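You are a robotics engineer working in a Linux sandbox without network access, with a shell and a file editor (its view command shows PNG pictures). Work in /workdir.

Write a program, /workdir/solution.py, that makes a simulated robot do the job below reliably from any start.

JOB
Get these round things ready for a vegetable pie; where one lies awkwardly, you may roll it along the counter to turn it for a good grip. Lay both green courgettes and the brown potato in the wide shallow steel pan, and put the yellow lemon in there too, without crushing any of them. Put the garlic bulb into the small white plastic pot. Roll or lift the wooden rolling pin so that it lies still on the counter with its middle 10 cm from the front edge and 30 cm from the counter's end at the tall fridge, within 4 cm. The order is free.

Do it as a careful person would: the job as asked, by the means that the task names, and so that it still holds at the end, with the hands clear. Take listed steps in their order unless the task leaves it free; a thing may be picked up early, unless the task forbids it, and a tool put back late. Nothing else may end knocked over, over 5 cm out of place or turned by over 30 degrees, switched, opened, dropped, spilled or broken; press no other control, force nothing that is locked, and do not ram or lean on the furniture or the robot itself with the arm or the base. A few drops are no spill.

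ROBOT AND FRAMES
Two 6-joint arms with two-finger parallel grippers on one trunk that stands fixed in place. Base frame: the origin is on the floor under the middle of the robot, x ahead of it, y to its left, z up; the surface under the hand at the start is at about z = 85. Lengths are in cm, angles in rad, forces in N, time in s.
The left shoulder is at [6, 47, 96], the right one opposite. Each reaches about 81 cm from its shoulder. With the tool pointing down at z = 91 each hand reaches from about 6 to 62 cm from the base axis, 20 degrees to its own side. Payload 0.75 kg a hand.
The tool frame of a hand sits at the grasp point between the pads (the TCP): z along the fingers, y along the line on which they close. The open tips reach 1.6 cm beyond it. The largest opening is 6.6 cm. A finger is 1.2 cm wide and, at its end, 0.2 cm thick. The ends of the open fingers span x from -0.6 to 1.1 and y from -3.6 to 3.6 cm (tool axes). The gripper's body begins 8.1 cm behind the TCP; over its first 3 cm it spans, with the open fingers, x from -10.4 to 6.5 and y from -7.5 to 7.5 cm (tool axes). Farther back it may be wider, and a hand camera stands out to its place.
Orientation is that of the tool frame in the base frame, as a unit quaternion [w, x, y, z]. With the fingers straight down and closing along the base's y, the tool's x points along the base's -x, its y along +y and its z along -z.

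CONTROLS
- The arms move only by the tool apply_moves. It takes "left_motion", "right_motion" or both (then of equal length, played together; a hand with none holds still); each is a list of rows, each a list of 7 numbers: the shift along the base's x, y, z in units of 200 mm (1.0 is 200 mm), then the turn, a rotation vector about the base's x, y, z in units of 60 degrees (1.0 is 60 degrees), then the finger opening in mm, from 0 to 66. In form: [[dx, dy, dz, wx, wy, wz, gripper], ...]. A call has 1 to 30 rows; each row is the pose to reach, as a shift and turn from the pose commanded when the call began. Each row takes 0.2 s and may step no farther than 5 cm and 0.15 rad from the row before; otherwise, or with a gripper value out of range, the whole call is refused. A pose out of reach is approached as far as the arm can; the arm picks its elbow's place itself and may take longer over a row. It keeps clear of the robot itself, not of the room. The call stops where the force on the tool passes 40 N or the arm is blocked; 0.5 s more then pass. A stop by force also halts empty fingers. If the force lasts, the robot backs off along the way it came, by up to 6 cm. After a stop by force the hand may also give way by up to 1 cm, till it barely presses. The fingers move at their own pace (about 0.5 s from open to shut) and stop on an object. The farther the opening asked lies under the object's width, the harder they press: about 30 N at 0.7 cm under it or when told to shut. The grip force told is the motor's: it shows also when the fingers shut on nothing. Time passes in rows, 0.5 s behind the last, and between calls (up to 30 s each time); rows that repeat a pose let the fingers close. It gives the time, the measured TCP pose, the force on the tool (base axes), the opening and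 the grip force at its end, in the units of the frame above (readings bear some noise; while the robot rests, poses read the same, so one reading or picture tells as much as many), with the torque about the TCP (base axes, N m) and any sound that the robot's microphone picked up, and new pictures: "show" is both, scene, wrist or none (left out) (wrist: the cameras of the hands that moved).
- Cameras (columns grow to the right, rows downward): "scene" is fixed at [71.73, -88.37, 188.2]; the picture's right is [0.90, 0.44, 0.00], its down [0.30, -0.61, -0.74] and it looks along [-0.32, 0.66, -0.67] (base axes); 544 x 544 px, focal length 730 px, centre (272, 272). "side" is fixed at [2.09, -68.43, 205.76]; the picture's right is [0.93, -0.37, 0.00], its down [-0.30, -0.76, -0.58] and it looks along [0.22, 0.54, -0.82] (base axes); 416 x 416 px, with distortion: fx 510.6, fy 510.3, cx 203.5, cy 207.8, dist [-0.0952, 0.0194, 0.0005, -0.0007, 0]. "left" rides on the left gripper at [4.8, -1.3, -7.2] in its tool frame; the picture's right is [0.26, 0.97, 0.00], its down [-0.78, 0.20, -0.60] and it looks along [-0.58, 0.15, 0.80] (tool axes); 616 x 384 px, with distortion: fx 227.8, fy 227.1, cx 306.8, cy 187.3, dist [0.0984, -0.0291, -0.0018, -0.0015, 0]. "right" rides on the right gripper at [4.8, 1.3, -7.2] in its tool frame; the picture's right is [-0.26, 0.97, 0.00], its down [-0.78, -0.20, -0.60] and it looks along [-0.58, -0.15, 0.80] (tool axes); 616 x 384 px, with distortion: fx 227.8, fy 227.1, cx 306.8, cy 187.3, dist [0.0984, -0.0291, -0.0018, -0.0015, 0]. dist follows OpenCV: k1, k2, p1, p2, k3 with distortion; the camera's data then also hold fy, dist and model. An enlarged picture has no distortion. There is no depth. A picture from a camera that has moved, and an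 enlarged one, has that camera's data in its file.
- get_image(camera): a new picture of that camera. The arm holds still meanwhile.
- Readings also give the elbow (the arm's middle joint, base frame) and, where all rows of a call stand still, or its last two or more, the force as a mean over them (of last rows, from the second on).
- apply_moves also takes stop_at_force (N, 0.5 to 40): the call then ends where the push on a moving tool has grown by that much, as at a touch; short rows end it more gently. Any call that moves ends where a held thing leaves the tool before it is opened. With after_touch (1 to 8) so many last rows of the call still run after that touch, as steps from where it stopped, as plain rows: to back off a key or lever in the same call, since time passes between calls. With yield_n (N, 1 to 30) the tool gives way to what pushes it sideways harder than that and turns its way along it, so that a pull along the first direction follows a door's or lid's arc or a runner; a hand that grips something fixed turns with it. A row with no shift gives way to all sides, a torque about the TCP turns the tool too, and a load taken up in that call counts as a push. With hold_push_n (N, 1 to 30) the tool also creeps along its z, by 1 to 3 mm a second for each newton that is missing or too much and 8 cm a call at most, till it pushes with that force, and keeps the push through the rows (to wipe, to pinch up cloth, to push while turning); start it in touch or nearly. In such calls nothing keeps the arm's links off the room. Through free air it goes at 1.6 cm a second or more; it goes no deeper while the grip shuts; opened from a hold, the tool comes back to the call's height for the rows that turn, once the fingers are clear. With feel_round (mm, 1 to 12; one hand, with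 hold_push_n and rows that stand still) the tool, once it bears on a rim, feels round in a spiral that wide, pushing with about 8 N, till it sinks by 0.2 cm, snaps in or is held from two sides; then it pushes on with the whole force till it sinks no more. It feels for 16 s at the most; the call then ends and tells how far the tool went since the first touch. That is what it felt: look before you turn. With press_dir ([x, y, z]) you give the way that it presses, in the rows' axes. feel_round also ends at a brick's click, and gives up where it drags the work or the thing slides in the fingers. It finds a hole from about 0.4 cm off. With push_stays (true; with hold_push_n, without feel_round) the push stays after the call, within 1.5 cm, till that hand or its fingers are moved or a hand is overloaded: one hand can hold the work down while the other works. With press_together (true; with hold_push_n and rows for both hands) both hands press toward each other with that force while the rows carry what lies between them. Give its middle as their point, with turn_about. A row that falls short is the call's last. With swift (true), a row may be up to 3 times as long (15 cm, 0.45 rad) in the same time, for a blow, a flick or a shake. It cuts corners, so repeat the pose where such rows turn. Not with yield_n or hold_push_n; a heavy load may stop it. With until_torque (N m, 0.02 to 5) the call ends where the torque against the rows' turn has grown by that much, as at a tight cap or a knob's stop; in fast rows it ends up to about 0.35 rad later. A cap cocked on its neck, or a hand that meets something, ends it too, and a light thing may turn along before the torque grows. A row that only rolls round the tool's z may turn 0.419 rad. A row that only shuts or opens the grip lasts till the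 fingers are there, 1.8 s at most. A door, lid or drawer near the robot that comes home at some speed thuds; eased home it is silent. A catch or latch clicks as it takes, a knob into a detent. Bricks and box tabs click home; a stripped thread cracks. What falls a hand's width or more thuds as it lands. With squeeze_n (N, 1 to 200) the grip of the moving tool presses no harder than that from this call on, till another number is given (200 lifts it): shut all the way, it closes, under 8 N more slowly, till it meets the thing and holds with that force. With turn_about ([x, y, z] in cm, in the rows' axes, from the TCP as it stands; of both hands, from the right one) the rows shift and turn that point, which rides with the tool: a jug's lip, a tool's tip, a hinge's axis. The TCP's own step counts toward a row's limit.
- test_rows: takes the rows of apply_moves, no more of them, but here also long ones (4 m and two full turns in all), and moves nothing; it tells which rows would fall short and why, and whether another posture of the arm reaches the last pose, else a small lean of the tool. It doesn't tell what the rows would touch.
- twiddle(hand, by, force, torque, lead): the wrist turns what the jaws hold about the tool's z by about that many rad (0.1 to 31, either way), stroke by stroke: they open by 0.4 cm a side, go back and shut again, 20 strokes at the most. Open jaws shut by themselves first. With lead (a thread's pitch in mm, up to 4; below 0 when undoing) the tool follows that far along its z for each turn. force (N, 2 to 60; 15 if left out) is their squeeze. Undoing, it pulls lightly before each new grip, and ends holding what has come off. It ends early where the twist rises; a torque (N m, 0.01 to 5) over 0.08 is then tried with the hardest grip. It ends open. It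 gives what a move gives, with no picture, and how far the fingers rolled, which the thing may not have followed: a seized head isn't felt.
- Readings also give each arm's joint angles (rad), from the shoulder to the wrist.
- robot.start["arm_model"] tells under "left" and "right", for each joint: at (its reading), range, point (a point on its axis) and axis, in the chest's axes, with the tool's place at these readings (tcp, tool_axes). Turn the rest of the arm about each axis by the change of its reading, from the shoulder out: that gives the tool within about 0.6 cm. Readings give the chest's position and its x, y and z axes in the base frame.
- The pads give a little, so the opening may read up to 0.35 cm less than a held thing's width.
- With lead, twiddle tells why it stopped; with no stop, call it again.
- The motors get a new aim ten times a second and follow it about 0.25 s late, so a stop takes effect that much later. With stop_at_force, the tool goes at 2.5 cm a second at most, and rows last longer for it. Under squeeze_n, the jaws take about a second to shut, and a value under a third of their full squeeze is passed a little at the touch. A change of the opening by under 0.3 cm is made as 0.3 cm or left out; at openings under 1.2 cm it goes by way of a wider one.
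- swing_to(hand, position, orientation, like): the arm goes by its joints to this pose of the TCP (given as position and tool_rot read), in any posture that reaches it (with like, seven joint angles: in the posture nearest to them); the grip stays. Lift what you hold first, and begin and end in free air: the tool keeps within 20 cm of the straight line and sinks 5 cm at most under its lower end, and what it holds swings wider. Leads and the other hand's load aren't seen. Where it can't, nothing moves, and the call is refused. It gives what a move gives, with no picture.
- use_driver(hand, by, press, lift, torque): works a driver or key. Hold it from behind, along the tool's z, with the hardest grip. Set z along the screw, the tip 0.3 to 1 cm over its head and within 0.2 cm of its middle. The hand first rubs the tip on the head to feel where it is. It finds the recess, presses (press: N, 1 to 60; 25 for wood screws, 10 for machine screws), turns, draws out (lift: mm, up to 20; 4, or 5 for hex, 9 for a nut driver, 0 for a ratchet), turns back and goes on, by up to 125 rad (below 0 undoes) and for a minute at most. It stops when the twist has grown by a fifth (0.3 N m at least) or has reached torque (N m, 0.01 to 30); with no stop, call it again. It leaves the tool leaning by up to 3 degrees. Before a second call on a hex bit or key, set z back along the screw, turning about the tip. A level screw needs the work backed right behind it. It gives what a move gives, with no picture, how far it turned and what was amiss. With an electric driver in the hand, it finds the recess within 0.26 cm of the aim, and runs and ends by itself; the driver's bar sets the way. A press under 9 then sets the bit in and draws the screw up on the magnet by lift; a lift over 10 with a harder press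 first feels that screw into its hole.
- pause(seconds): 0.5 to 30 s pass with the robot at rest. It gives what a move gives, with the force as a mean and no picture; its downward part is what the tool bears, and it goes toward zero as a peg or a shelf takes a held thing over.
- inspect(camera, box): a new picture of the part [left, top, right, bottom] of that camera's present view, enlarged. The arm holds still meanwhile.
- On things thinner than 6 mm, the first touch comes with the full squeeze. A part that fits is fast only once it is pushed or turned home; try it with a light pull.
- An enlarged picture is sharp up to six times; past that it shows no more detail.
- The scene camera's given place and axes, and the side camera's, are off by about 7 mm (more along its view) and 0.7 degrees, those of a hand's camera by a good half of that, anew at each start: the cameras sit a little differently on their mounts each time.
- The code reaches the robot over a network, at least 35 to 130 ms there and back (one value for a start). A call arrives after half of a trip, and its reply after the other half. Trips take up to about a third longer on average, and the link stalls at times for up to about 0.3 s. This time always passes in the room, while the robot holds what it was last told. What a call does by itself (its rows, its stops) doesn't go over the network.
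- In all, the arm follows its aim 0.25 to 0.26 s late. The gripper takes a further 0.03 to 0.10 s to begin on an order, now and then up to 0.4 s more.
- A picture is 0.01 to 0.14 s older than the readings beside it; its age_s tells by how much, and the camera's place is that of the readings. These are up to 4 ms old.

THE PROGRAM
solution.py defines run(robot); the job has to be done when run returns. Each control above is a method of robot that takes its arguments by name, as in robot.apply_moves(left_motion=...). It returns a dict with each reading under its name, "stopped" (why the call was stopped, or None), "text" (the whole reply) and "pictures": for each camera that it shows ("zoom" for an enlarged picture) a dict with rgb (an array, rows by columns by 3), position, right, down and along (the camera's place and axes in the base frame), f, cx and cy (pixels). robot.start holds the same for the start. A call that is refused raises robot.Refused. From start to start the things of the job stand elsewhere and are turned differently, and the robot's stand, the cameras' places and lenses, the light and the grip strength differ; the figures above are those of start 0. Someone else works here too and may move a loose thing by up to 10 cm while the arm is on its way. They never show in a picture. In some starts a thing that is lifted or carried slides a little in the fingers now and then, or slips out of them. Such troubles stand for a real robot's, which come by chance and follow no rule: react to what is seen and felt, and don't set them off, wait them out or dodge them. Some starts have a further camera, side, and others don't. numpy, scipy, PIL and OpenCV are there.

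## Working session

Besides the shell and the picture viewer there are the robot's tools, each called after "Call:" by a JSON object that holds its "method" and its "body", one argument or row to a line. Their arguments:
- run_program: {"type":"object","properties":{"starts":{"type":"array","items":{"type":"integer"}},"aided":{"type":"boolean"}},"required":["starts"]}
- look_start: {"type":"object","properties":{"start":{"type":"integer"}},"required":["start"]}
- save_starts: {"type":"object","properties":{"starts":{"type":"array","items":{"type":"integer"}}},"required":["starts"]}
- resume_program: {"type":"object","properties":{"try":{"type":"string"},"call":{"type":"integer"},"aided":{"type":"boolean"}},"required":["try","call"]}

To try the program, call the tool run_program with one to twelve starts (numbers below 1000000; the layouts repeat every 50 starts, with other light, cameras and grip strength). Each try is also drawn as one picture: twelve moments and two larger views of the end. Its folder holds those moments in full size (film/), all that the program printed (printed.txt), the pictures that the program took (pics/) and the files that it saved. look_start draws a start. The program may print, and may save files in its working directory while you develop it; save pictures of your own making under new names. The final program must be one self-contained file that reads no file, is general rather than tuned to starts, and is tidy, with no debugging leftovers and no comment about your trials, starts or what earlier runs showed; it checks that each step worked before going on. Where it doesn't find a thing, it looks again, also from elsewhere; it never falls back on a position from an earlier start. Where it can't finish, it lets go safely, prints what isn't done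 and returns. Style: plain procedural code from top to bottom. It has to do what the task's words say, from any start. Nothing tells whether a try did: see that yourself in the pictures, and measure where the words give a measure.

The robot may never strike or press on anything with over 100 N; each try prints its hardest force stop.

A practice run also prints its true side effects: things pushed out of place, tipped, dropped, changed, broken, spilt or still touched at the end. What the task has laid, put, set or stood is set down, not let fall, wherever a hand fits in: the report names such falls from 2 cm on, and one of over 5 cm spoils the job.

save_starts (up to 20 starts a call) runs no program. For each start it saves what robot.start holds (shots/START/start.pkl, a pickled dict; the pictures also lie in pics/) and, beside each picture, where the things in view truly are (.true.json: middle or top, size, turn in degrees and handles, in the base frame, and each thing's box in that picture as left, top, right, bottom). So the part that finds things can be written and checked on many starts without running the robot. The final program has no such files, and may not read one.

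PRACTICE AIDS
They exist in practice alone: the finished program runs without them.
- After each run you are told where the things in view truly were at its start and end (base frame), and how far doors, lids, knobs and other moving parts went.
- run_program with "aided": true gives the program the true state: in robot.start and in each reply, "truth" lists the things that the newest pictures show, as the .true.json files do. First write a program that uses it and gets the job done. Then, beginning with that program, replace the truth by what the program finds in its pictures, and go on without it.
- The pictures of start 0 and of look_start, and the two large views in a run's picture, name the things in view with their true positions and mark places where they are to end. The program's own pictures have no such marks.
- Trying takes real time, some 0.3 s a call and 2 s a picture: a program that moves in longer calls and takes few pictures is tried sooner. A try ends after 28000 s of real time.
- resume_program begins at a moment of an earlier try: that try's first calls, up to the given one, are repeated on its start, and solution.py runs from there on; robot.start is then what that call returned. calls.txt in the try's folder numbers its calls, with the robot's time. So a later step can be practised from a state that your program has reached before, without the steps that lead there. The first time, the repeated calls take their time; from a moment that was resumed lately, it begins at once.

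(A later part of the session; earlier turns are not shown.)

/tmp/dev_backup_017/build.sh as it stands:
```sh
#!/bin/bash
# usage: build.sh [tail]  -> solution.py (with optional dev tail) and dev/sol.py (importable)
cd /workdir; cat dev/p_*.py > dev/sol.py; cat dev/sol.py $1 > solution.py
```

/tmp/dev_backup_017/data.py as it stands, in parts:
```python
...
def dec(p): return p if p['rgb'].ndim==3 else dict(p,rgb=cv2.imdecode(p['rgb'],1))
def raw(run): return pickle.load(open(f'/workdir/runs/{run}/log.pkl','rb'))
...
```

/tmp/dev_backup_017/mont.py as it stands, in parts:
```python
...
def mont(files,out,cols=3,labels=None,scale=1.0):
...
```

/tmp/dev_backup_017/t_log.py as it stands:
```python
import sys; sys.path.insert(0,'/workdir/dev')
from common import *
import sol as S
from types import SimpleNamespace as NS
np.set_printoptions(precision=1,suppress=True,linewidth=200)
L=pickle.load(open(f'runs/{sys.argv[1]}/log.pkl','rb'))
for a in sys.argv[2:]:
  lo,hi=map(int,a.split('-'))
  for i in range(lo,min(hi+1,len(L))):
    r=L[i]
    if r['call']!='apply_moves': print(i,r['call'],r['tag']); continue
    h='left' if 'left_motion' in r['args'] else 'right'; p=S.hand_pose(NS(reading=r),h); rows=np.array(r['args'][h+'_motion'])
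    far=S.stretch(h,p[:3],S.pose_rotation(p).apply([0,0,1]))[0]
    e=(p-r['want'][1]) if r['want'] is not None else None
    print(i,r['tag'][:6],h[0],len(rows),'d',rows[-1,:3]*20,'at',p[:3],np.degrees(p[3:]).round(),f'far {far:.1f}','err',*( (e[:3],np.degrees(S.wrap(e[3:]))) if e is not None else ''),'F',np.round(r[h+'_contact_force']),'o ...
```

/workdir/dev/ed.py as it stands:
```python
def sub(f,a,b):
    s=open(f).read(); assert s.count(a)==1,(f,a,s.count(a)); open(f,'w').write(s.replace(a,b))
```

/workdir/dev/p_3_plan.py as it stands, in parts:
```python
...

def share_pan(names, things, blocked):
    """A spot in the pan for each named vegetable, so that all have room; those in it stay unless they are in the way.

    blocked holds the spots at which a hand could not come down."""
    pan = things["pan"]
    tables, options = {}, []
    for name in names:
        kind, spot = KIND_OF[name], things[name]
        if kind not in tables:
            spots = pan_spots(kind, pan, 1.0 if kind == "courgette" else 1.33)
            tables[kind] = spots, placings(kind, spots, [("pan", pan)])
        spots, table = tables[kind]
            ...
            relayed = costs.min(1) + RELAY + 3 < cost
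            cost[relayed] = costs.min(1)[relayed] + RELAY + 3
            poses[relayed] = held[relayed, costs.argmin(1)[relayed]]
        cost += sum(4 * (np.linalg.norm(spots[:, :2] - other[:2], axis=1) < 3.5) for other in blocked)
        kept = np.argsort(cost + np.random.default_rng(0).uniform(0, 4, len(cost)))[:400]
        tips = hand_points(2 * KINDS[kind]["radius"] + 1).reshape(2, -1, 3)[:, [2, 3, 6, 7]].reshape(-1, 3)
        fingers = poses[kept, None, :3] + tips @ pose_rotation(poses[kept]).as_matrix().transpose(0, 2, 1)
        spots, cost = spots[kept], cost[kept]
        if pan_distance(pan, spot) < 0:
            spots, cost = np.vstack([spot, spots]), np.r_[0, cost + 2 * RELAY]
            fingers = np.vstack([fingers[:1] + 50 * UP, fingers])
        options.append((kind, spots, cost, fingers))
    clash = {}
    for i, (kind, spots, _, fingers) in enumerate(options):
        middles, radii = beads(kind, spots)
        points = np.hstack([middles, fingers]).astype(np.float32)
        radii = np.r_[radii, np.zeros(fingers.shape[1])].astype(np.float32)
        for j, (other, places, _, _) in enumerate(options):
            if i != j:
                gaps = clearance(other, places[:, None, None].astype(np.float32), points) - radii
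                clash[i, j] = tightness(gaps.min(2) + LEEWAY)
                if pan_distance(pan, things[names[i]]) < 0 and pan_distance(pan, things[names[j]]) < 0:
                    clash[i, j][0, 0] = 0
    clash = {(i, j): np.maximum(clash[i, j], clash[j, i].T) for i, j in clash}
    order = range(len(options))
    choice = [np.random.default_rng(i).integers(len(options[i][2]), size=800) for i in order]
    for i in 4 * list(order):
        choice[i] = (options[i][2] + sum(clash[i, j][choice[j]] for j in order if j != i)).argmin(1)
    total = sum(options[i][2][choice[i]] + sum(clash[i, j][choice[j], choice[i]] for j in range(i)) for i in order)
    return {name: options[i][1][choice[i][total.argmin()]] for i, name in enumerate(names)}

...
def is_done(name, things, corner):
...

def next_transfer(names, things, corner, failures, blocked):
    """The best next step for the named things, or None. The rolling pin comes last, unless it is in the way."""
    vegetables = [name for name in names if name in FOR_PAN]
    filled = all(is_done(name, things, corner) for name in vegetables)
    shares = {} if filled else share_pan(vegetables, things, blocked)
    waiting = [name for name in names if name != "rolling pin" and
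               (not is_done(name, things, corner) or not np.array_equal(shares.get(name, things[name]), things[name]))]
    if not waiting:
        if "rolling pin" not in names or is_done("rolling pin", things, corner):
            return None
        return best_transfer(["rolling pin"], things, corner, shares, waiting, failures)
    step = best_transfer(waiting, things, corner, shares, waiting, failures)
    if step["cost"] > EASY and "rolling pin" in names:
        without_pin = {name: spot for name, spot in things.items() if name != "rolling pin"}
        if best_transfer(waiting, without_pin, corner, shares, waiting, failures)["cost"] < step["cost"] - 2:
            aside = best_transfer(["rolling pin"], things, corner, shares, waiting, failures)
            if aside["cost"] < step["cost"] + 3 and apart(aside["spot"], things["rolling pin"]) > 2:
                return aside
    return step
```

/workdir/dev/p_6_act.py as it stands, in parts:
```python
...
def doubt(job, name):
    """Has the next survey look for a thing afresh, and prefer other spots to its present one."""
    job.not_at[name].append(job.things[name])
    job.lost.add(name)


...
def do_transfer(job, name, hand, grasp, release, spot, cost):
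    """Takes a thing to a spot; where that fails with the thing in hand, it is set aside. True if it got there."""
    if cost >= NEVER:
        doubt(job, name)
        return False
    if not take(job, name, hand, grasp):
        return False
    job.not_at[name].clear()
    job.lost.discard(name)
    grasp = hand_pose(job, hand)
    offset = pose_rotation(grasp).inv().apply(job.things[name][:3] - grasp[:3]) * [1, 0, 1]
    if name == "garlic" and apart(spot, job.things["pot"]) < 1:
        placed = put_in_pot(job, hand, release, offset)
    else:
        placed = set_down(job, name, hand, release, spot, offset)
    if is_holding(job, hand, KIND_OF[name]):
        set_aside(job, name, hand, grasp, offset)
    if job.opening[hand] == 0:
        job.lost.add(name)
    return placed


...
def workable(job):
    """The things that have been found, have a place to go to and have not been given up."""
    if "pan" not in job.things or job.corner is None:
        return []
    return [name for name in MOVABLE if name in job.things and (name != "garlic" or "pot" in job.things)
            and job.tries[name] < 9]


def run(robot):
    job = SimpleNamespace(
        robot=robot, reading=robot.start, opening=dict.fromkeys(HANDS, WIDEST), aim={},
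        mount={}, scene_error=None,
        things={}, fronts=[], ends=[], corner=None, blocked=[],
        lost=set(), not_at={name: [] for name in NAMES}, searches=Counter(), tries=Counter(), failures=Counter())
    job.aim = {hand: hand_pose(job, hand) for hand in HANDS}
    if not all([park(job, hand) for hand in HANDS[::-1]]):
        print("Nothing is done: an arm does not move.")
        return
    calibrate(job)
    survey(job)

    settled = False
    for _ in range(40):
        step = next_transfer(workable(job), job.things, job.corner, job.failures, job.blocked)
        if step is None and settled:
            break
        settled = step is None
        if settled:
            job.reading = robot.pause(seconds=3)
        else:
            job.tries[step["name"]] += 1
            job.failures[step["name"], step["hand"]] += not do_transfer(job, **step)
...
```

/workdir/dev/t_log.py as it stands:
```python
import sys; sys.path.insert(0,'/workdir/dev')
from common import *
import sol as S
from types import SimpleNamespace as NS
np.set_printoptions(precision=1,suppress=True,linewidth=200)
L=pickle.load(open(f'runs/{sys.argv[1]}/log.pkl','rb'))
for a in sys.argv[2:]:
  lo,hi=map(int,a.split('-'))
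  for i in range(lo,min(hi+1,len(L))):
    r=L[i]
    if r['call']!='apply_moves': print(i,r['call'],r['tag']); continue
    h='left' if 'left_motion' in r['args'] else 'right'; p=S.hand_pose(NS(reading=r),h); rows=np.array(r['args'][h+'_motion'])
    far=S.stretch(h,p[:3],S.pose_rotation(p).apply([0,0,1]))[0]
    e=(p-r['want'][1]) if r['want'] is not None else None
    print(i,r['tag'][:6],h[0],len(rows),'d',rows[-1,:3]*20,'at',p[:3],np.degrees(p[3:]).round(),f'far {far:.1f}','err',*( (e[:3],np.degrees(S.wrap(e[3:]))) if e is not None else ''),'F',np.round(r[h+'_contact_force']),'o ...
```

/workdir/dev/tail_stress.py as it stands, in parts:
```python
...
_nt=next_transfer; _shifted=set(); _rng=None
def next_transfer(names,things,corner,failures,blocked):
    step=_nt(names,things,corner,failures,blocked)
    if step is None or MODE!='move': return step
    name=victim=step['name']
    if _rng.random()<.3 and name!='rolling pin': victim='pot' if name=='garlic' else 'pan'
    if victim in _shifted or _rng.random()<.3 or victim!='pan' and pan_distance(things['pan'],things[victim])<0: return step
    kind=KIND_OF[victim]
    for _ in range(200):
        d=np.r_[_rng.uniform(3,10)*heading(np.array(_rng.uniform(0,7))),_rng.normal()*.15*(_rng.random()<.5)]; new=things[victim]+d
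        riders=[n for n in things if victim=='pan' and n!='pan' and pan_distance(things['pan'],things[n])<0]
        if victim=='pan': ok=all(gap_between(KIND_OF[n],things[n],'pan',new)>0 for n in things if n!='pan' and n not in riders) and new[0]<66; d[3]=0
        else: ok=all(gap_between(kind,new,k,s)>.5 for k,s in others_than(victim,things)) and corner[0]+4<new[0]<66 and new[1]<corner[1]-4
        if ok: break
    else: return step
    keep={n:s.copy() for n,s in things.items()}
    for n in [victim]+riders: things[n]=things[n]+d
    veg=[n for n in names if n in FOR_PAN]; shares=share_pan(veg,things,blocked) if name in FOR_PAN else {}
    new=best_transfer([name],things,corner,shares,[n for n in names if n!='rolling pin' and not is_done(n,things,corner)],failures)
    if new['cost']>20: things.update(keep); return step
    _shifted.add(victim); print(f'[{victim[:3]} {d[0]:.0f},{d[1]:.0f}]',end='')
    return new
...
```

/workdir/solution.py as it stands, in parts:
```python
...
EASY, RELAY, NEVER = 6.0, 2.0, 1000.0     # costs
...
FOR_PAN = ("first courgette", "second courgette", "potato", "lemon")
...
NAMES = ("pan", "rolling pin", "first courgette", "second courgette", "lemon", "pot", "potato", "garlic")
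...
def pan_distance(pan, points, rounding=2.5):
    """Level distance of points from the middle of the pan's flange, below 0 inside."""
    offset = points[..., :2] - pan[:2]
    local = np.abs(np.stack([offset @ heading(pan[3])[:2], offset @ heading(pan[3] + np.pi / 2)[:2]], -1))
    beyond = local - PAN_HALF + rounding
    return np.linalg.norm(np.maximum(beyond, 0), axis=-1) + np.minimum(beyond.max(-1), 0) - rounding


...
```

View /workdir/dev/a.jpg

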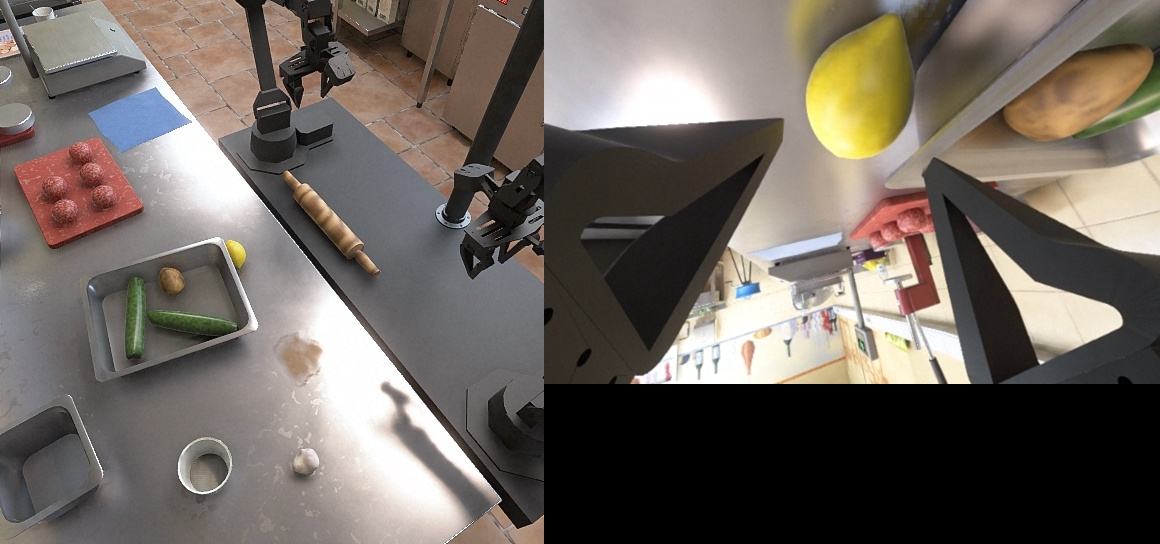

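```bash
cd /workdir/dev; export OMP_NUM_THREADS=1; python3 - <<'E'
from ed import sub
sub('p_3_plan.py','''def share_pan(names, things, blocked):
    """A spot in the pan for each named vegetable, so that all have room; those in it stay unless they are in the way.

    blocked holds the spots at which a hand could not come down."""''','''def share_pan(names, done, things, blocked):
    """A spot in the pan for each named vegetable, so that all have room; those done stay unless they are in the way.

    blocked holds the spots at which a hand could not come down."""''')
sub('p_3_plan.py','''        if pan_distance(pan, spot) < 0:
            spots, cost = np.vstack''','''        if name in done:
            spots, cost = np.vstack''')
sub('p_3_plan.py','''                if pan_distance(pan, things[names[i]]) < 0 and pan_distance(pan, things[names[j]]) < 0:
''','''                if names[i] in done and names[j] in done:
''')
sub('p_3_plan.py','''def next_transfer(names, things, corner, failures, blocked):
    """The best next step for the named things, or None. The rolling pin comes last, unless it is in the way."""
    vegetables = [name for name in names if name in FOR_PAN]
    filled = all(is_done(name, things, corner) for name in vegetables)
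    shares = {} if filled else share_pan(vegetables, things, blocked)
    waiting = [name for name in names if name != "rolling pin" and
               (not is_done(name, things, corner) or not np.array_equal(shares.get(name, things[name]), things[name]))]
    if not waiting:
        if "rolling pin" not in names or is_done("rolling pin", things, corner):
            return None
''','''def next_transfer(names, done, things, corner, failures, blocked):
    """The best next step for the named things, or None. The rolling pin comes last, unless it is in the way."""
    vegetables = [name for name in names if name in FOR_PAN]
    shares = {} if set(vegetables) <= set(done) else share_pan(vegetables, done, things, blocked)
    waiting = [name for name in names if name != "rolling pin" and
               (name not in done or not np.array_equal(shares.get(name, things[name]), things[name]))]
    if not waiting:
        if "rolling pin" not in names or "rolling pin" in done:
            return None
''')
sub('p_6_act.py','''    if cost >= NEVER:
        doubt(job, name)
        return False
''','''    job.fallen[name] -= 1
    if cost >= NEVER:
        doubt(job, name)
        return False
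''')
sub('p_6_act.py','''    if job.opening[hand] == 0:
        job.lost.add(name)
    return placed
''','''    job.fallen[name] = 0
    if job.opening[hand] == 0:
        job.lost.add(name)
        job.fallen[name] = 2
    return placed
''')
sub('p_6_act.py','''def run(robot):''','''def finished(job):
    """The workable things that are in place. What has slipped into its place gets two tries to be laid there."""
    return [name for name in workable(job)
            if is_done(name, job.things, job.corner) and (job.fallen[name] <= 0 or name == "garlic")]


def run(robot):''')
sub('p_6_act.py','''searches=Counter(), tries=Counter(), failures=Counter())''','''
        searches=Counter(), tries=Counter(), failures=Counter(), fallen=Counter())''')
sub('p_6_act.py','''for name in NAMES}, 
''','''for name in NAMES},
''')
sub('p_6_act.py','next_transfer(workable(job), job.things,','next_transfer(workable(job), finished(job), job.things,')
sub('tail_stress.py','''def next_transfer(names,things,corner,failures,blocked):
    step=_nt(names,things,corner,failures,blocked)''','''def next_transfer(names,done,things,corner,failures,blocked):
    step=_nt(names,done,things,corner,failures,blocked)''')
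sub('tail_stress.py','share_pan(veg,things,blocked)','share_pan(veg,done,things,blocked)')
E
./build.sh dev/tail_log.py; python3 -c "
import ast;ast.parse(open('/workdir/solution.py').read())"; grep -n "tail_stress\|MODE" /workdir/solution.py | head -2
```

```text
(no output)
```

Call:
{"method": "run_program", "body": {
  "starts": [352,356,357,358,359,360,361,362,363,364],
  "aided": false
}}

```text
start 352: the program ran to its end; ended at 327 s after 180 calls; force stops 2, the hardest at 40 N; side effects: none; picture: runs/022_start352/film.png
truly, at the start (base frame, cm): courgette middle [43.1, -43.9, 87.1], turned -95.0 degrees; wide steel pan middle [55.0, -8.3, 88.2], turned -9.0 degrees; courgette middle [42.4, 16.1, 87.1], turned -174.0 degrees; unpeeled potato middle [26.3, 14.6, 87.4], turned 22.0 degrees; garlic middle [46.4, 32.6, 87.1], turned -85.0 degrees; deli pot middle [62.0, 25.2, 88.1], turned -47.0 degrees; lemon middle [32.2, -39.8, 87.6], turned -13.0 degrees; rolling pin middle [27.7, -13.6, 87.6], turned 93.0 degrees; cooled counter top top [61.0, -40.0, 85.0], turned -90.0 degrees; mince portion middle [56.0, -48.0, 88.9], turned -174.0 degrees
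truly, at the end (base frame, cm): courgette middle [61.4, -11.7, 87.5], turned -127.0 degrees; wide steel pan middle [55.0, -8.3, 88.2], turned -10.0 degrees; courgette middle [49.6, -5.8, 87.1], turned 112.0 degrees; unpeeled potato middle [57.1, -6.1, 87.8], turned 33.0 degrees; garlic middle [63.0, 25.2, 87.4], turned -16.0 degrees; deli pot middle [61.9, 25.0, 88.1], turned -42.0 degrees; lemon middle [45.5, -13.2, 87.9], turned 81.0 degrees; rolling pin middle [30.3, 24.3, 87.5], turned 88.0 degrees; cooled counter top top [61.0, -40.0, 85.0], turned -90.0 degrees
PAN@30 lem:r gar:l fir:r STOP 107 stopped in row 5 (right hand):; SHORT 119; pot:r sec:l STOP 161 stopped in row 5 (left hand): ; rol:l All is in place.

start 356: the program ran to its end; ended at 307 s after 171 calls; force stops 0; side effects: none; picture: runs/022_start356/film.png
truly, at the start (base frame, cm): courgette middle [50.5, -25.6, 87.1], turned 12.0 degrees; wide steel pan middle [53.1, -2.5, 88.2], turned 86.0 degrees; courgette middle [48.0, 19.6, 87.1], turned 0.0 degrees; unpeeled potato middle [30.5, 36.9, 87.4], turned 164.0 degrees; garlic middle [40.6, 35.7, 87.1], turned -64.0 degrees; deli pot middle [50.7, 31.6, 88.1], turned 166.0 degrees; lemon middle [27.8, -36.1, 87.6], turned 147.0 degrees; rolling pin middle [31.7, -6.6, 87.6], turned 98.0 degrees; cooled counter top top [66.0, -35.0, 85.0], turned -90.0 degrees
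truly, at the end (base frame, cm): courgette middle [50.6, -7.8, 87.5], turned 42.0 degrees; wide steel pan middle [53.1, -2.5, 88.2], turned 86.0 degrees; courgette middle [53.6, 5.9, 87.5], turned -3.0 degrees; unpeeled potato middle [47.4, -1.3, 87.8], turned 157.0 degrees; garlic middle [51.4, 32.5, 87.5], turned -69.0 degrees; deli pot middle [51.2, 32.4, 88.1], turned 166.0 degrees; lemon middle [56.5, -13.0, 88.0], turned -97.0 degrees; rolling pin middle [35.8, 22.9, 87.5], turned 91.0 degrees; cooled counter top top [66.0, -35.0, 85.0], turned -90.0 degrees
truly, parts that move: middle counter door turns from 0 (shut) to 105 (open) degrees: 0 at the start, 0 to 0 on the way, 0 at the end; top cold drawer slides from 0 (shut) to 460 (open) mm: 0 at the start, 0 to 0 on the way, 0 at the end
PAN@30 gar:l fir:r lem:r pot:l sec:l rol:l All is in place.

start 357: the program ran to its end; ended at 383 s after 203 calls; force stops 0; side effects: none; picture: runs/022_start357/film.png
truly, at the start (base frame, cm): courgette middle [51.1, -17.2, 87.1], turned -39.0 degrees; wide steel pan middle [60.1, 7.5, 88.2], turned 0.0 degrees; courgette middle [51.3, 36.7, 87.1], turned 3.0 degrees; unpeeled potato middle [34.0, 49.3, 87.4], turned -105.0 degrees; garlic middle [46.1, 50.4, 87.1], turned -4.0 degrees; deli pot middle [55.7, 50.4, 88.1], turned 98.0 degrees; lemon middle [37.5, -20.9, 87.6], turned -99.0 degrees; rolling pin middle [32.4, 16.0, 87.6], turned 81.0 degrees; cooled counter top top [66.0, -40.0, 85.0], turned -90.0 degrees; mince portion middle [61.0, -48.0, 88.9], turned -174.0 degrees; mince portion middle [61.0, -58.0, 88.9], turned 67.0 degrees
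truly, at the end (base frame, cm): courgette middle [61.6, 5.3, 87.1], turned 169.0 degrees; wide steel pan middle [60.0, 7.2, 88.2], turned 1.0 degrees; courgette middle [62.7, 10.7, 87.5], turned -27.0 degrees; unpeeled potato middle [50.8, 11.6, 87.8], turned -167.0 degrees; garlic middle [55.8, 51.5, 87.4], turned 7.0 degrees; deli pot middle [55.8, 50.7, 88.1], turned 99.0 degrees; lemon middle [53.8, -0.3, 88.0], turned -104.0 degrees; rolling pin middle [35.7, 23.9, 87.5], turned 95.0 degrees; cooled counter top top [66.0, -40.0, 85.0], turned -90.0 degrees
truly, parts that move: top cold drawer slides from 0 (shut) to 460 (open) mm: 0 at the start, 0 to 0 on the way, 0 at the end
PAN@30 gar:l pot:l lem:r fir:l sec:r sec:l rol:l All is in place.

start 358: the program ran to its end; ended at 433 s after 203 calls; force stops 3, the hardest at 40 N; side effects: rolling pin on the floor; patty pan was pushed out of place; picture: runs/022_start358/film.png
truly, at the start (base frame, cm): courgette middle [55.5, -27.3, 87.1], turned -12.0 degrees; wide steel pan middle [56.2, 4.3, 88.2], turned -88.0 degrees; courgette middle [37.5, 25.4, 87.1], turned -178.0 degrees; unpeeled potato middle [34.6, 35.7, 87.4], turned 138.0 degrees; garlic middle [42.3, 39.0, 87.1], turned -162.0 degrees; deli pot middle [59.5, 34.8, 88.1], turned -164.0 degrees; lemon middle [34.8, -27.0, 87.6], turned -14.0 degrees; rolling pin middle [33.0, 1.7, 87.6], turned -90.0 degrees; cooled counter top top [66.0, -45.0, 85.0], turned -90.0 degrees; mince portion middle [61.0, -63.0, 88.9], turned 67.0 degrees; wiping cloth middle [40.2, -85.1, 85.0], its own corners [[26.3, -74.4, 85.1], [29.2, -98.2, 85.1], [53.2, -95.5, 85.1], [50.3, -71.8, 85.1]], 100% lying open; mince portion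 middle [61.0, -73.0, 88.9], turned 56.0 degrees; mince portion middle [61.0, -53.0, 88.9], turned -174.0 degrees; prep board middle [66.0, -63.0, 85.9], turned -88.0 degrees; mince portion middle [71.0, -63.0, 88.9], turned -101.0 degrees; mince portion middle [71.0, -53.0, 88.9], turned 175.0 degrees
truly, at the end (base frame, cm): courgette middle [61.5, -8.1, 87.5], turned 54.0 degrees; wide steel pan middle [59.1, -3.0, 88.2], turned -83.0 degrees; courgette middle [58.2, 3.8, 87.1], turned 172.0 degrees; unpeeled potato middle [54.4, -3.7, 87.8], turned -166.0 degrees; garlic middle [59.4, 34.6, 87.5], turned 159.0 degrees; deli pot middle [58.8, 34.6, 88.1], turned -158.0 degrees; lemon middle [53.1, -10.4, 88.0], turned 11.0 degrees; rolling pin middle [103.4, -27.9, 2.6], turned -106.0 degrees; cooled counter top top [66.0, -45.0, 85.0], turned -90.0 degrees
truly, parts that move: top cold drawer slides from 0 (shut) to 460 (open) mm: 0 at the start, 0 to 0 on the way, 0 at the end
PAN@30 gar:l pot:l MOVED pan@82 STOP 85 stopped in row 6 (left hand): ; STOP 86 stopped in row 6 (left hand): ; STOP 87 stopped in row 6 (left hand): ; ASIDE@92 sec:l FAIL@92 PAN@98 SEARCH rolling pin@108 lem:r SEARCH rolling pin@141 sec:l SEARCH rolling pin@175 fir:r rol:l FAIL@200 Not found: rolling pin
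Not in place: rolling pin

start 359: the program ran to its end; ended at 375 s after 196 calls; force stops 0; side effects: none; picture: runs/022_start359/film.png
truly, at the start (base frame, cm): courgette middle [52.8, -30.9, 87.1], turned -100.0 degrees; wide steel pan middle [60.7, -4.2, 88.2], turned 1.0 degrees; courgette middle [40.5, 18.9, 87.1], turned -178.0 degrees; unpeeled potato middle [33.7, 28.5, 87.4], turned 103.0 degrees; garlic middle [42.0, 28.2, 87.1], turned -131.0 degrees; deli pot middle [60.9, 38.3, 88.1], turned -96.0 degrees; lemon middle [29.4, -45.1, 87.6], turned -167.0 degrees; rolling pin middle [30.8, -7.7, 87.6], turned -76.0 degrees; cooled counter top top [66.0, -45.0, 85.0], turned -90.0 degrees; wiping cloth middle [40.2, -85.1, 85.0], its own corners [[26.3, -74.4, 85.1], [29.2, -98.2, 85.1], [53.2, -95.5, 85.1], [50.3, -71.8, 85.1]], 100% lying open; mince portion middle [61.0, -73.0, 88.9], turned 56.0 degrees; mince portion middle [61.0, -63.0, 88.9], turned 67.0 degrees; mince portion middle [61.0, -53.0, 88.9], turned -174.0 degrees; prep board middle [66.0, -63.0, 85.9], turned -88.0 degrees; mince portion middle [71.0, -63.0, 88.9], turned -101.0 degrees; mince portion middle [71.0, -53.0, 88.9], turned 175.0 degrees
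truly, at the end (base frame, cm): courgette middle [57.7, -0.1, 87.5], turned -140.0 degrees; wide steel pan middle [60.2, -3.9, 88.2], turned 2.0 degrees; courgette middle [64.2, -6.3, 87.1], turned 50.0 degrees; unpeeled potato middle [51.7, 2.2, 87.8], turned 103.0 degrees; garlic middle [61.5, 38.4, 87.4], turned -140.0 degrees; deli pot middle [60.7, 38.6, 88.1], turned -98.0 degrees; lemon middle [52.2, -12.5, 87.9], turned -178.0 degrees; rolling pin middle [35.2, 19.7, 87.5], turned -86.0 degrees; cooled counter top top [66.0, -45.0, 85.0], turned -90.0 degrees
truly, parts that move: middle counter door turns from 0 (shut) to 105 (open) degrees: 0 at the start, 0 to 0 on the way, 0 at the end
PAN@31 gar:l lem:r pot:l fir:r sec:l sec:r rol:l All is in place.

start 360: the program ran to its end; ended at 386 s after 202 calls; force stops 0; side effects: none; picture: runs/022_start360/film.png
truly, at the start (base frame, cm): courgette middle [63.0, -24.1, 87.1], turned -99.0 degrees; wide steel pan middle [64.3, 5.9, 88.2], turned -91.0 degrees; courgette middle [45.4, 22.5, 87.1], turned 86.0 degrees; unpeeled potato middle [33.4, 42.6, 87.4], turned -26.0 degrees; garlic middle [44.4, 43.5, 87.1], turned 171.0 degrees; deli pot middle [56.3, 39.1, 88.1], turned 167.0 degrees; lemon middle [44.7, -36.4, 87.6], turned 145.0 degrees; rolling pin middle [35.0, 6.5, 87.6], turned -96.0 degrees; cooled counter top top [71.0, -45.0, 85.0], turned -90.0 degrees; wiping cloth middle [45.2, -85.1, 85.0], its own corners [[31.3, -74.4, 85.1], [34.2, -98.2, 85.1], [58.2, -95.5, 85.1], [55.3, -71.8, 85.1]], 100% lying open; mince portion middle [66.0, -63.0, 88.9], turned 67.0 degrees; mince portion middle [66.0, -73.0, 88.9], turned 56.0 degrees; mince portion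 middle [66.0, -53.0, 88.9], turned -174.0 degrees; prep board middle [71.0, -63.0, 85.9], turned -88.0 degrees; mince portion middle [76.0, -63.0, 88.9], turned -101.0 degrees; mince portion middle [76.0, -53.0, 88.9], turned 175.0 degrees
truly, at the end (base frame, cm): courgette middle [64.4, 4.2, 87.1], turned -9.0 degrees; wide steel pan middle [64.0, 5.3, 88.2], turned -91.0 degrees; courgette middle [65.4, 16.2, 87.1], turned -180.0 degrees; unpeeled potato middle [56.4, 10.1, 87.8], turned 12.0 degrees; garlic middle [56.6, 40.0, 87.4], turned 140.0 degrees; deli pot middle [56.5, 39.8, 88.1], turned 171.0 degrees; lemon middle [58.3, -3.4, 87.9], turned -175.0 degrees; rolling pin middle [40.3, 18.8, 87.6], turned -88.0 degrees; cooled counter top top [71.0, -45.0, 85.0], turned -90.0 degrees
truly, parts that move: top cold drawer slides from 0 (shut) to 460 (open) mm: 0 at the start, 0 to 0 on the way, 0 at the end
PAN@30 gar:l pot:l lem:r sec:r fir:l sec:l rol:l All is in place.

start 361: the program ran to its end; ended at 361 s after 198 calls; force stops 2, the hardest at 40 N; side effects: none; picture: runs/022_start361/film.png
truly, at the start (base frame, cm): courgette middle [48.8, -34.1, 87.1], turned -10.0 degrees; wide steel pan middle [52.0, -11.1, 88.2], turned 11.0 degrees; courgette middle [45.0, 11.3, 87.1], turned 12.0 degrees; unpeeled potato middle [30.1, 28.2, 87.4], turned -30.0 degrees; garlic middle [44.1, 18.9, 87.1], turned -84.0 degrees; deli pot middle [51.8, 30.6, 88.1], turned -134.0 degrees; lemon middle [38.8, -48.2, 87.6], turned -164.0 degrees; rolling pin middle [29.1, -12.4, 87.6], turned -90.0 degrees; cooled counter top top [66.0, -45.0, 85.0], turned -90.0 degrees
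truly, at the end (base frame, cm): courgette middle [50.9, -11.1, 87.5], turned 88.0 degrees; wide steel pan middle [52.0, -11.1, 88.2], turned 11.0 degrees; courgette middle [58.7, -10.5, 87.5], turned -107.0 degrees; unpeeled potato middle [44.2, -6.8, 87.8], turned -66.0 degrees; garlic middle [51.0, 30.4, 87.4], turned -16.0 degrees; deli pot middle [51.6, 30.2, 88.1], turned -135.0 degrees; lemon middle [42.9, -16.7, 88.0], turned -168.0 degrees; rolling pin middle [34.3, 20.3, 87.6], turned -103.0 degrees; cooled counter top top [66.0, -45.0, 85.0], turned -90.0 degrees
truly, parts that move: top cold drawer slides from 0 (shut) to 460 (open) mm: 0 at the start, 0 to 0 on the way, 0 at the end
PAN@30 gar:l lem:r fir:r pot:l sec:l sec:r STOP 177 stopped in row 10 (left hand):; STOP 178 stopped in row 10 (left hand):; rol:l All is in place.

start 362: the program ran to its end; ended at 314 s after 168 calls; force stops 0; side effects: none; picture: runs/022_start362/film.png
truly, at the start (base frame, cm): courgette middle [52.1, -27.3, 87.1], turned -99.0 degrees; wide steel pan middle [53.0, 6.0, 88.2], turned -90.0 degrees; courgette middle [47.0, 36.9, 87.1], turned 95.0 degrees; unpeeled potato middle [32.4, 38.6, 87.4], turned 157.0 degrees; garlic middle [39.2, 50.6, 87.1], turned 62.0 degrees; deli pot middle [61.0, 40.5, 88.1], turned 148.0 degrees; lemon middle [39.9, -25.8, 87.6], turned -19.0 degrees; rolling pin middle [31.1, 7.6, 87.6], turned 88.0 degrees; cooled counter top top [66.0, -40.0, 85.0], turned -90.0 degrees; mince portion middle [61.0, -48.0, 88.9], turned -174.0 degrees; mince portion middle [61.0, -58.0, 88.9], turned 67.0 degrees; burger bun middle [73.7, 40.6, 87.1]
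truly, at the end (base frame, cm): courgette middle [56.7, 1.7, 87.5], turned -117.0 degrees; wide steel pan middle [53.0, 6.0, 88.2], turned -90.0 degrees; courgette middle [54.2, 15.4, 87.5], turned -177.0 degrees; unpeeled potato middle [49.7, 7.5, 87.8], turned 132.0 degrees; garlic middle [60.8, 41.1, 87.4], turned 78.0 degrees; deli pot middle [60.7, 41.1, 88.1], turned 144.0 degrees; lemon middle [47.2, -1.1, 88.0], turned -2.0 degrees; rolling pin middle [35.6, 25.3, 87.5], turned 93.0 degrees; cooled counter top top [66.0, -40.0, 85.0], turned -90.0 degrees
PAN@30 gar:l pot:l fir:l lem:r sec:r rol:l All is in place.

start 363: the program ran to its end; ended at 374 s after 215 calls; force stops 0; side effects: none; picture: runs/022_start363/film.png
truly, at the start (base frame, cm): courgette middle [50.8, -35.0, 87.1], turned 4.0 degrees; wide steel pan middle [59.7, -13.9, 88.2], turned -4.0 degrees; courgette middle [48.9, 13.5, 87.1], turned 171.0 degrees; unpeeled potato middle [28.9, 13.1, 87.4], turned 69.0 degrees; garlic middle [38.3, 26.8, 87.1], turned 76.0 degrees; deli pot middle [66.1, 14.9, 88.1], turned 176.0 degrees; lemon middle [42.7, -47.1, 87.6], turned -102.0 degrees; rolling pin middle [29.1, -27.2, 87.6], turned -89.0 degrees; cooled counter top top [66.0, -45.0, 85.0], turned -90.0 degrees
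truly, at the end (base frame, cm): courgette middle [63.5, -18.5, 87.5], turned 25.0 degrees; wide steel pan middle [59.7, -13.9, 88.2], turned -4.0 degrees; courgette middle [62.4, -12.6, 87.1], turned 14.0 degrees; unpeeled potato middle [51.2, -7.4, 87.8], turned 11.0 degrees; garlic middle [65.4, 14.8, 87.4], turned 126.0 degrees; deli pot middle [65.5, 15.4, 88.1], turned 176.0 degrees; lemon middle [50.4, -17.0, 88.0], turned 174.0 degrees; rolling pin middle [34.9, 20.1, 87.6], turned -88.0 degrees; cooled counter top top [66.0, -45.0, 85.0], turned -90.0 degrees
truly, parts that move: top cold drawer slides from 0 (shut) to 460 (open) mm: 0 at the start, 0 to 0 on the way, 0 at the end
PAN@30 lem:r fir:r pot:r gar:l sec:l sec:r rol:r rol:l All is in place.

start 364: the program ran to its end; ended at 351 s after 182 calls; force stops 1, the hardest at 40 N; side effects: none; picture: runs/022_start364/film.png
truly, at the start (base frame, cm): courgette middle [52.1, -32.9, 87.1], turned -4.0 degrees; wide steel pan middle [51.8, -9.5, 88.2], turned -93.0 degrees; courgette middle [52.6, 22.0, 87.1], turned 164.0 degrees; unpeeled potato middle [28.3, 19.6, 87.4], turned 90.0 degrees; garlic middle [38.4, 25.7, 87.1], turned -7.0 degrees; deli pot middle [52.9, 33.8, 88.1], turned 101.0 degrees; lemon middle [39.2, -41.6, 87.6], turned 77.0 degrees; rolling pin middle [32.2, -13.6, 87.6], turned -86.0 degrees; cooled counter top top [66.0, -40.0, 85.0], turned -90.0 degrees; wiping cloth middle [40.2, -80.1, 85.0], its own corners [[26.3, -69.4, 85.1], [29.2, -93.2, 85.1], [53.2, -90.5, 85.1], [50.3, -66.8, 85.1]], 100% lying open; mince portion middle [61.0, -68.0, 88.9], turned 56.0 degrees; mince portion middle [61.0, -58.0, 88.9], turned 67.0 degrees
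truly, at the end (base frame, cm): courgette middle [51.8, -9.8, 87.5], turned -17.0 degrees; wide steel pan middle [51.8, -9.5, 88.2], turned -93.0 degrees; courgette middle [52.5, -1.4, 87.1], turned 146.0 degrees; unpeeled potato middle [54.8, -18.0, 87.8], turned 100.0 degrees; garlic middle [52.5, 34.5, 87.4], turned 5.0 degrees; deli pot middle [52.8, 34.3, 88.1], turned 98.0 degrees; lemon middle [44.8, -15.8, 88.0], turned -6.0 degrees; rolling pin middle [35.0, 25.2, 87.6], turned -88.0 degrees; cooled counter top top [66.0, -40.0, 85.0], turned -90.0 degrees
truly, parts that move: top cold drawer slides from 0 (shut) to 460 (open) mm: 0 at the start, 0 to 0 on the way, 0 at the end
PAN@30 SEARCH potato@32 SEARCH garlic@37 gar:l lem:r sec:r pot:r fir:l STOP 162 stopped in row 10 (left hand):; rol:l All is in place.
```

```bash
cd /workdir; export OMP_NUM_THREADS=1; python3 dev/t_log.py 022_start358 72-96 | cut -c1-200 | head -40; python3 - <<'E' | cut -c1-420
import sys; sys.path.insert(0,'dev')
from data import *
L=raw('022_start358')
for j in range(72,99):
    for n in L[j].get('notes',[]):
        if n['f'] in('survey','do_transfer','set_down','has_moved'): print(j,n['f'],[a.round(1) if hasattr(a,'round') else a for a in n['args']],{k:(v.round(1) if hasattr(v,'round') else v) for k,v in n['kw'].items()},n['result'],{k[:3]:v.round(1).tolist() for k,v in n['things'].items() if k[:3] in('pan','sec','rol')})
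print(L[85]['text'][:500])
idx=[i for i in range(70,100) if 'scene' in L[i]['pictures']]; print(idx)
mont([dec(L[i]['pictures']['scene'])['rgb'][...,::-1] for i in idx][:6],'dev/a.jpg',3,[str(i) for i in idx][:6])
E
```

```text
72 get_image 
73  l 14 d [ 30.3  -0.2 -12. ] at [ 37.1  26.1 100.2] [ -2.   0. -12.] far 41.5 err [-0.2  0.4  0.3] [-0.7  0.3 -0.4] F [-1.  0.  5.] op 6.58 0.1  
74  l 7 d [ 1.9 -0.4 -8.3] at [39.  25.7 92. ] [  3.   0. -12.] far 39.2 err [0. 0. 0.] [ 0.3  0.3 -0.3] F [ 3. -2.  6.] op 6.58 0.2  
75 get_image 
76  l 2 d [ 0.4 -0.1 -1.8] at [39.4 25.6 90.2] [  2.  -0. -12.] far 38.8 err [0.  0.  0.1] [ 0.1 -0.3 -0.1] F [ 2. -3.  6.] op 6.58 0.1  
77  l 2 d [ 0.3 -0.  -1.6] at [39.7 25.6 88.6] [  2.  -0. -12.] far 38.6 err [ 0.  -0.1 -0. ] [-0.  -0.2  0.3] F [ 2. -3.  6.] op 6.58 0.1  
78  l 2 d [ 0.2  0.1 -1.2] at [39.9 25.6 87.4] [  2.   0. -12.] far 38.3 err [-0.  -0.  -0.1] [ 0.   0.1 -0.2] F [ 4. -2.  5.] op 6.58 0.0  
79  l 3 d [0. 0. 0.] at [39.9 25.7 87.2] [  3.   0. -12.] far 38.3 err F [ 6. -4.  8.] op 3.6 15.9  
80  l 12 d [ 0.  -0.  13.9] at [39.8 25.8 99.4] [  2.   2. -10.] far 44.0 err F [  1.  -1. -10.] op 3.17 17.0  
81  l 18 d [ 13.8 -11.   -1. ] at [53.9 15.3 99.7] [ 17.  -9. -13.] far 57.2 err [ 0.1  0.9 -0.3] [-0.6  1.4 -0.8] F [ 5. -1.  6.] op 3.24 17.6  
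82 get_image 
83  l 18 d [-13.9  11.3  -2. ] at [40.1 25.9 97.8] [  2.   1. -12.] far 42.5 err [ 0.2  0.2 -0.2] [-0.3  0.6 -0.2] F [ 14. -11.   7.] op 3.17 15.9  
84 get_image 
85  l 6 d [-0.2 -0.2 -3.5] at [40.2 25.6 97.2] [  1.  -2. -16.] far 41.1 err [ 0.3 -0.1  3. ] [-0.9 -1.6 -3.9] F [-2. -0.  3.] op 3.24 17.9 STOP 
86  l 6 d [-0.3  0.1 -3. ] at [40.4 25.4 97.3] [  2.  -2. -16.] far 41.2 err [ 0.5 -0.2  3.1] [-0.7 -2.1 -4. ] F [ 2. -3.  3.] op 3.29 15.9 STOP 
87  l 6 d [ 0.   0.  -3.1] at [41.  25.  97.2] [  1.  -4. -19.] far 40.4 err [ 0.6 -0.4  3. ] [-1.  -1.7 -3.4] F [-3.  1. -0.] op 3.31 17.5 STOP 
88  l 6 d [-0.6  0.4 -3. ] at [40.9 25.  97.1] [  1.  -4. -20.] far 40.2 err [ 0.5 -0.4  2.9] [-0.8 -2.  -3.8] F [ 2. -3. 32.] op 3.29 16.4  
89  l 3 d [0. 0. 0.] at [40.7 25.  96.3] [  1.  -4. -18.] far 40.0 err F [ 0. -2. 21.] op 6.6 0.2  
90  l 2 d [ 0.  -0.   1.2] at [40.4 25.3 96.4] [  2.  -3. -17.] far 40.3 err [-0.3  0.3 -1. ] [0.2 1.1 1. ] F [-8.  5.  6.] op 6.6 0.1  
91  l 4 d [ 0.3 -0.3  2.6] at [40.5 25.3 97.5] [  2.  -3. -16.] far 41.3 err [-0.2  0.3 -1.6] [0.2 1.5 2.4] F [-8.  5. -6.] op 6.6 0.0  
92  l 7 d [0.  0.  6.2] at [ 40.7  25.1 102.9] [  2.  -2. -16.] far 44.7 err F [-1.  1. -9.] op 6.6 0.0  
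93  l 14 d [-33.7   0.9   7.7] at [  7.3  25.5 112.3] [-90.  -0.   0.] far 42.2 err [ 0.3 -0.5  0.3] [ 0.5 -0.3  0.2] F [  1. -11.   7.] op 6.6 0.0  
94 get_image 
95  l 14 d [ 35.8 -13.1  -4.3] at [ 42.4  13.  107.4] [-44.   0. -28.] far 49.7 err [-0.7  0.6 -0.6] [-0.6  0.2  0.4] F [-13.  12.  -7.] op 6.6 0.1  
96  l 14 d [-36.1  13.6   4. ] at [  7.  26. 112.] [-90.   0.   0.] far 41.7 err [0. 0. 0.] [-0.2  0.   0. ] F [  0. -10.   8.] op 6.6 0.1  
72 survey [] {} None {'pan': [56.3, 4.6, 91.5, 1.6], 'rol': [33.0, 1.6, 87.6, 1.6], 'sec': [39.8, 25.6, 87.1, -0.0]}
75 has_moved ['second courgette', array([39.8, 25.6, 87.1, -0. ]), 2.5] {} False {'pan': [56.3, 4.6, 91.5, 1.6], 'rol': [33.0, 1.6, 87.6, 1.6], 'sec': [39.8, 25.7, 87.1, 3.2]}
82 has_moved ['pan', array([56.3,  4.6, 91.5,  1.6]), 2.5] {} True {'pan': [59.2, -2.6, 91.5, 1.7], 'rol': [33.0, 1.6, 87.6, 1.6], 'sec': [39.8, 25.6, 87.1, 3.2]}
82 set_down ['second courgette', 'left', array([56.1, 12.7, 88.1,  6.6, -0.2, -0.2]), array([56. , 12.6, 87.5,  3.4]), array([ 0.2, -0. ,  0. ])] {} False {'pan': [59.2, -2.6, 91.5, 1.7], 'rol': [33.0, 1.6, 87.6, 1.6], 'sec': [39.8, 25.6, 87.1, 3.2]}
84 has_moved ['pan', array([59.2, -2.6, 91.5,  1.7]), 2.5] {} False {'pan': [59.2, -2.6, 91.5, 1.7], 'rol': [33.0, 1.6, 87.6, 1.6], 'sec': [39.8, 25.6, 87.1, 3.2]}
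86 set_down ['second courgette', 'left', array([40. , 25.7, 87.4,  6.3,  0. , -0.2]), array([39.8, 25.6, 87.1,  3.2]), array([ 0.2, -0. ,  0. ])] {} False {'pan': [59.2, -2.6, 91.5, 1.7], 'rol': [33.0, 1.6, 87.6, 1.6], 'sec': [39.8, 25.6, 87.1, 3.2]}
92 do_transfer [] {'name': 'second courgette', 'cost': np.float64(1.4), 'hand': 'left', 'grasp': array([40. , 25.6, 87.4, -0. ,  0. , -0.2]), 'release': array([56.1, 12.7, 88.1,  6.6, -0.2, -0.2]), 'spot': array([56. , 12.6, 87.5,  3.4])} False {'pan': [59.2, -2.6, 91.5, 1.7], 'rol': [33.0, 1.6, 87.6, 1.6], 'sec': [39.8, 24.2, 87.1, 2.7]}
time: 174.6
left_position: [40.19, 25.59, 97.25]
left_tool_rot: [0.138, -0.014, 0.99, -0.012]
left_contact_force: [-2.5, -0.3, 3.3]
left_torque: [0.2, 0.04, -0.06]
left_opening: 3.24
left_finger_force: 17.9
left_joint angles: [0.63, 0.038, 0.0, 1.848, -0.168, 1.026, 0.73]
left_elbow: [11.7, 42.79, 125.81]
right_position: [6.89, -26.46, 111.88]
right_tool_rot: [-0.001, 0.707, -0.707, 0.001]
right_contact_force: [-0.1, 0.7, 0.7]
right_torque: [-0.02, 0.0, 0.01]
right_opening: 6.55
right_finger_for
[72, 75, 82, 84, 94]
```

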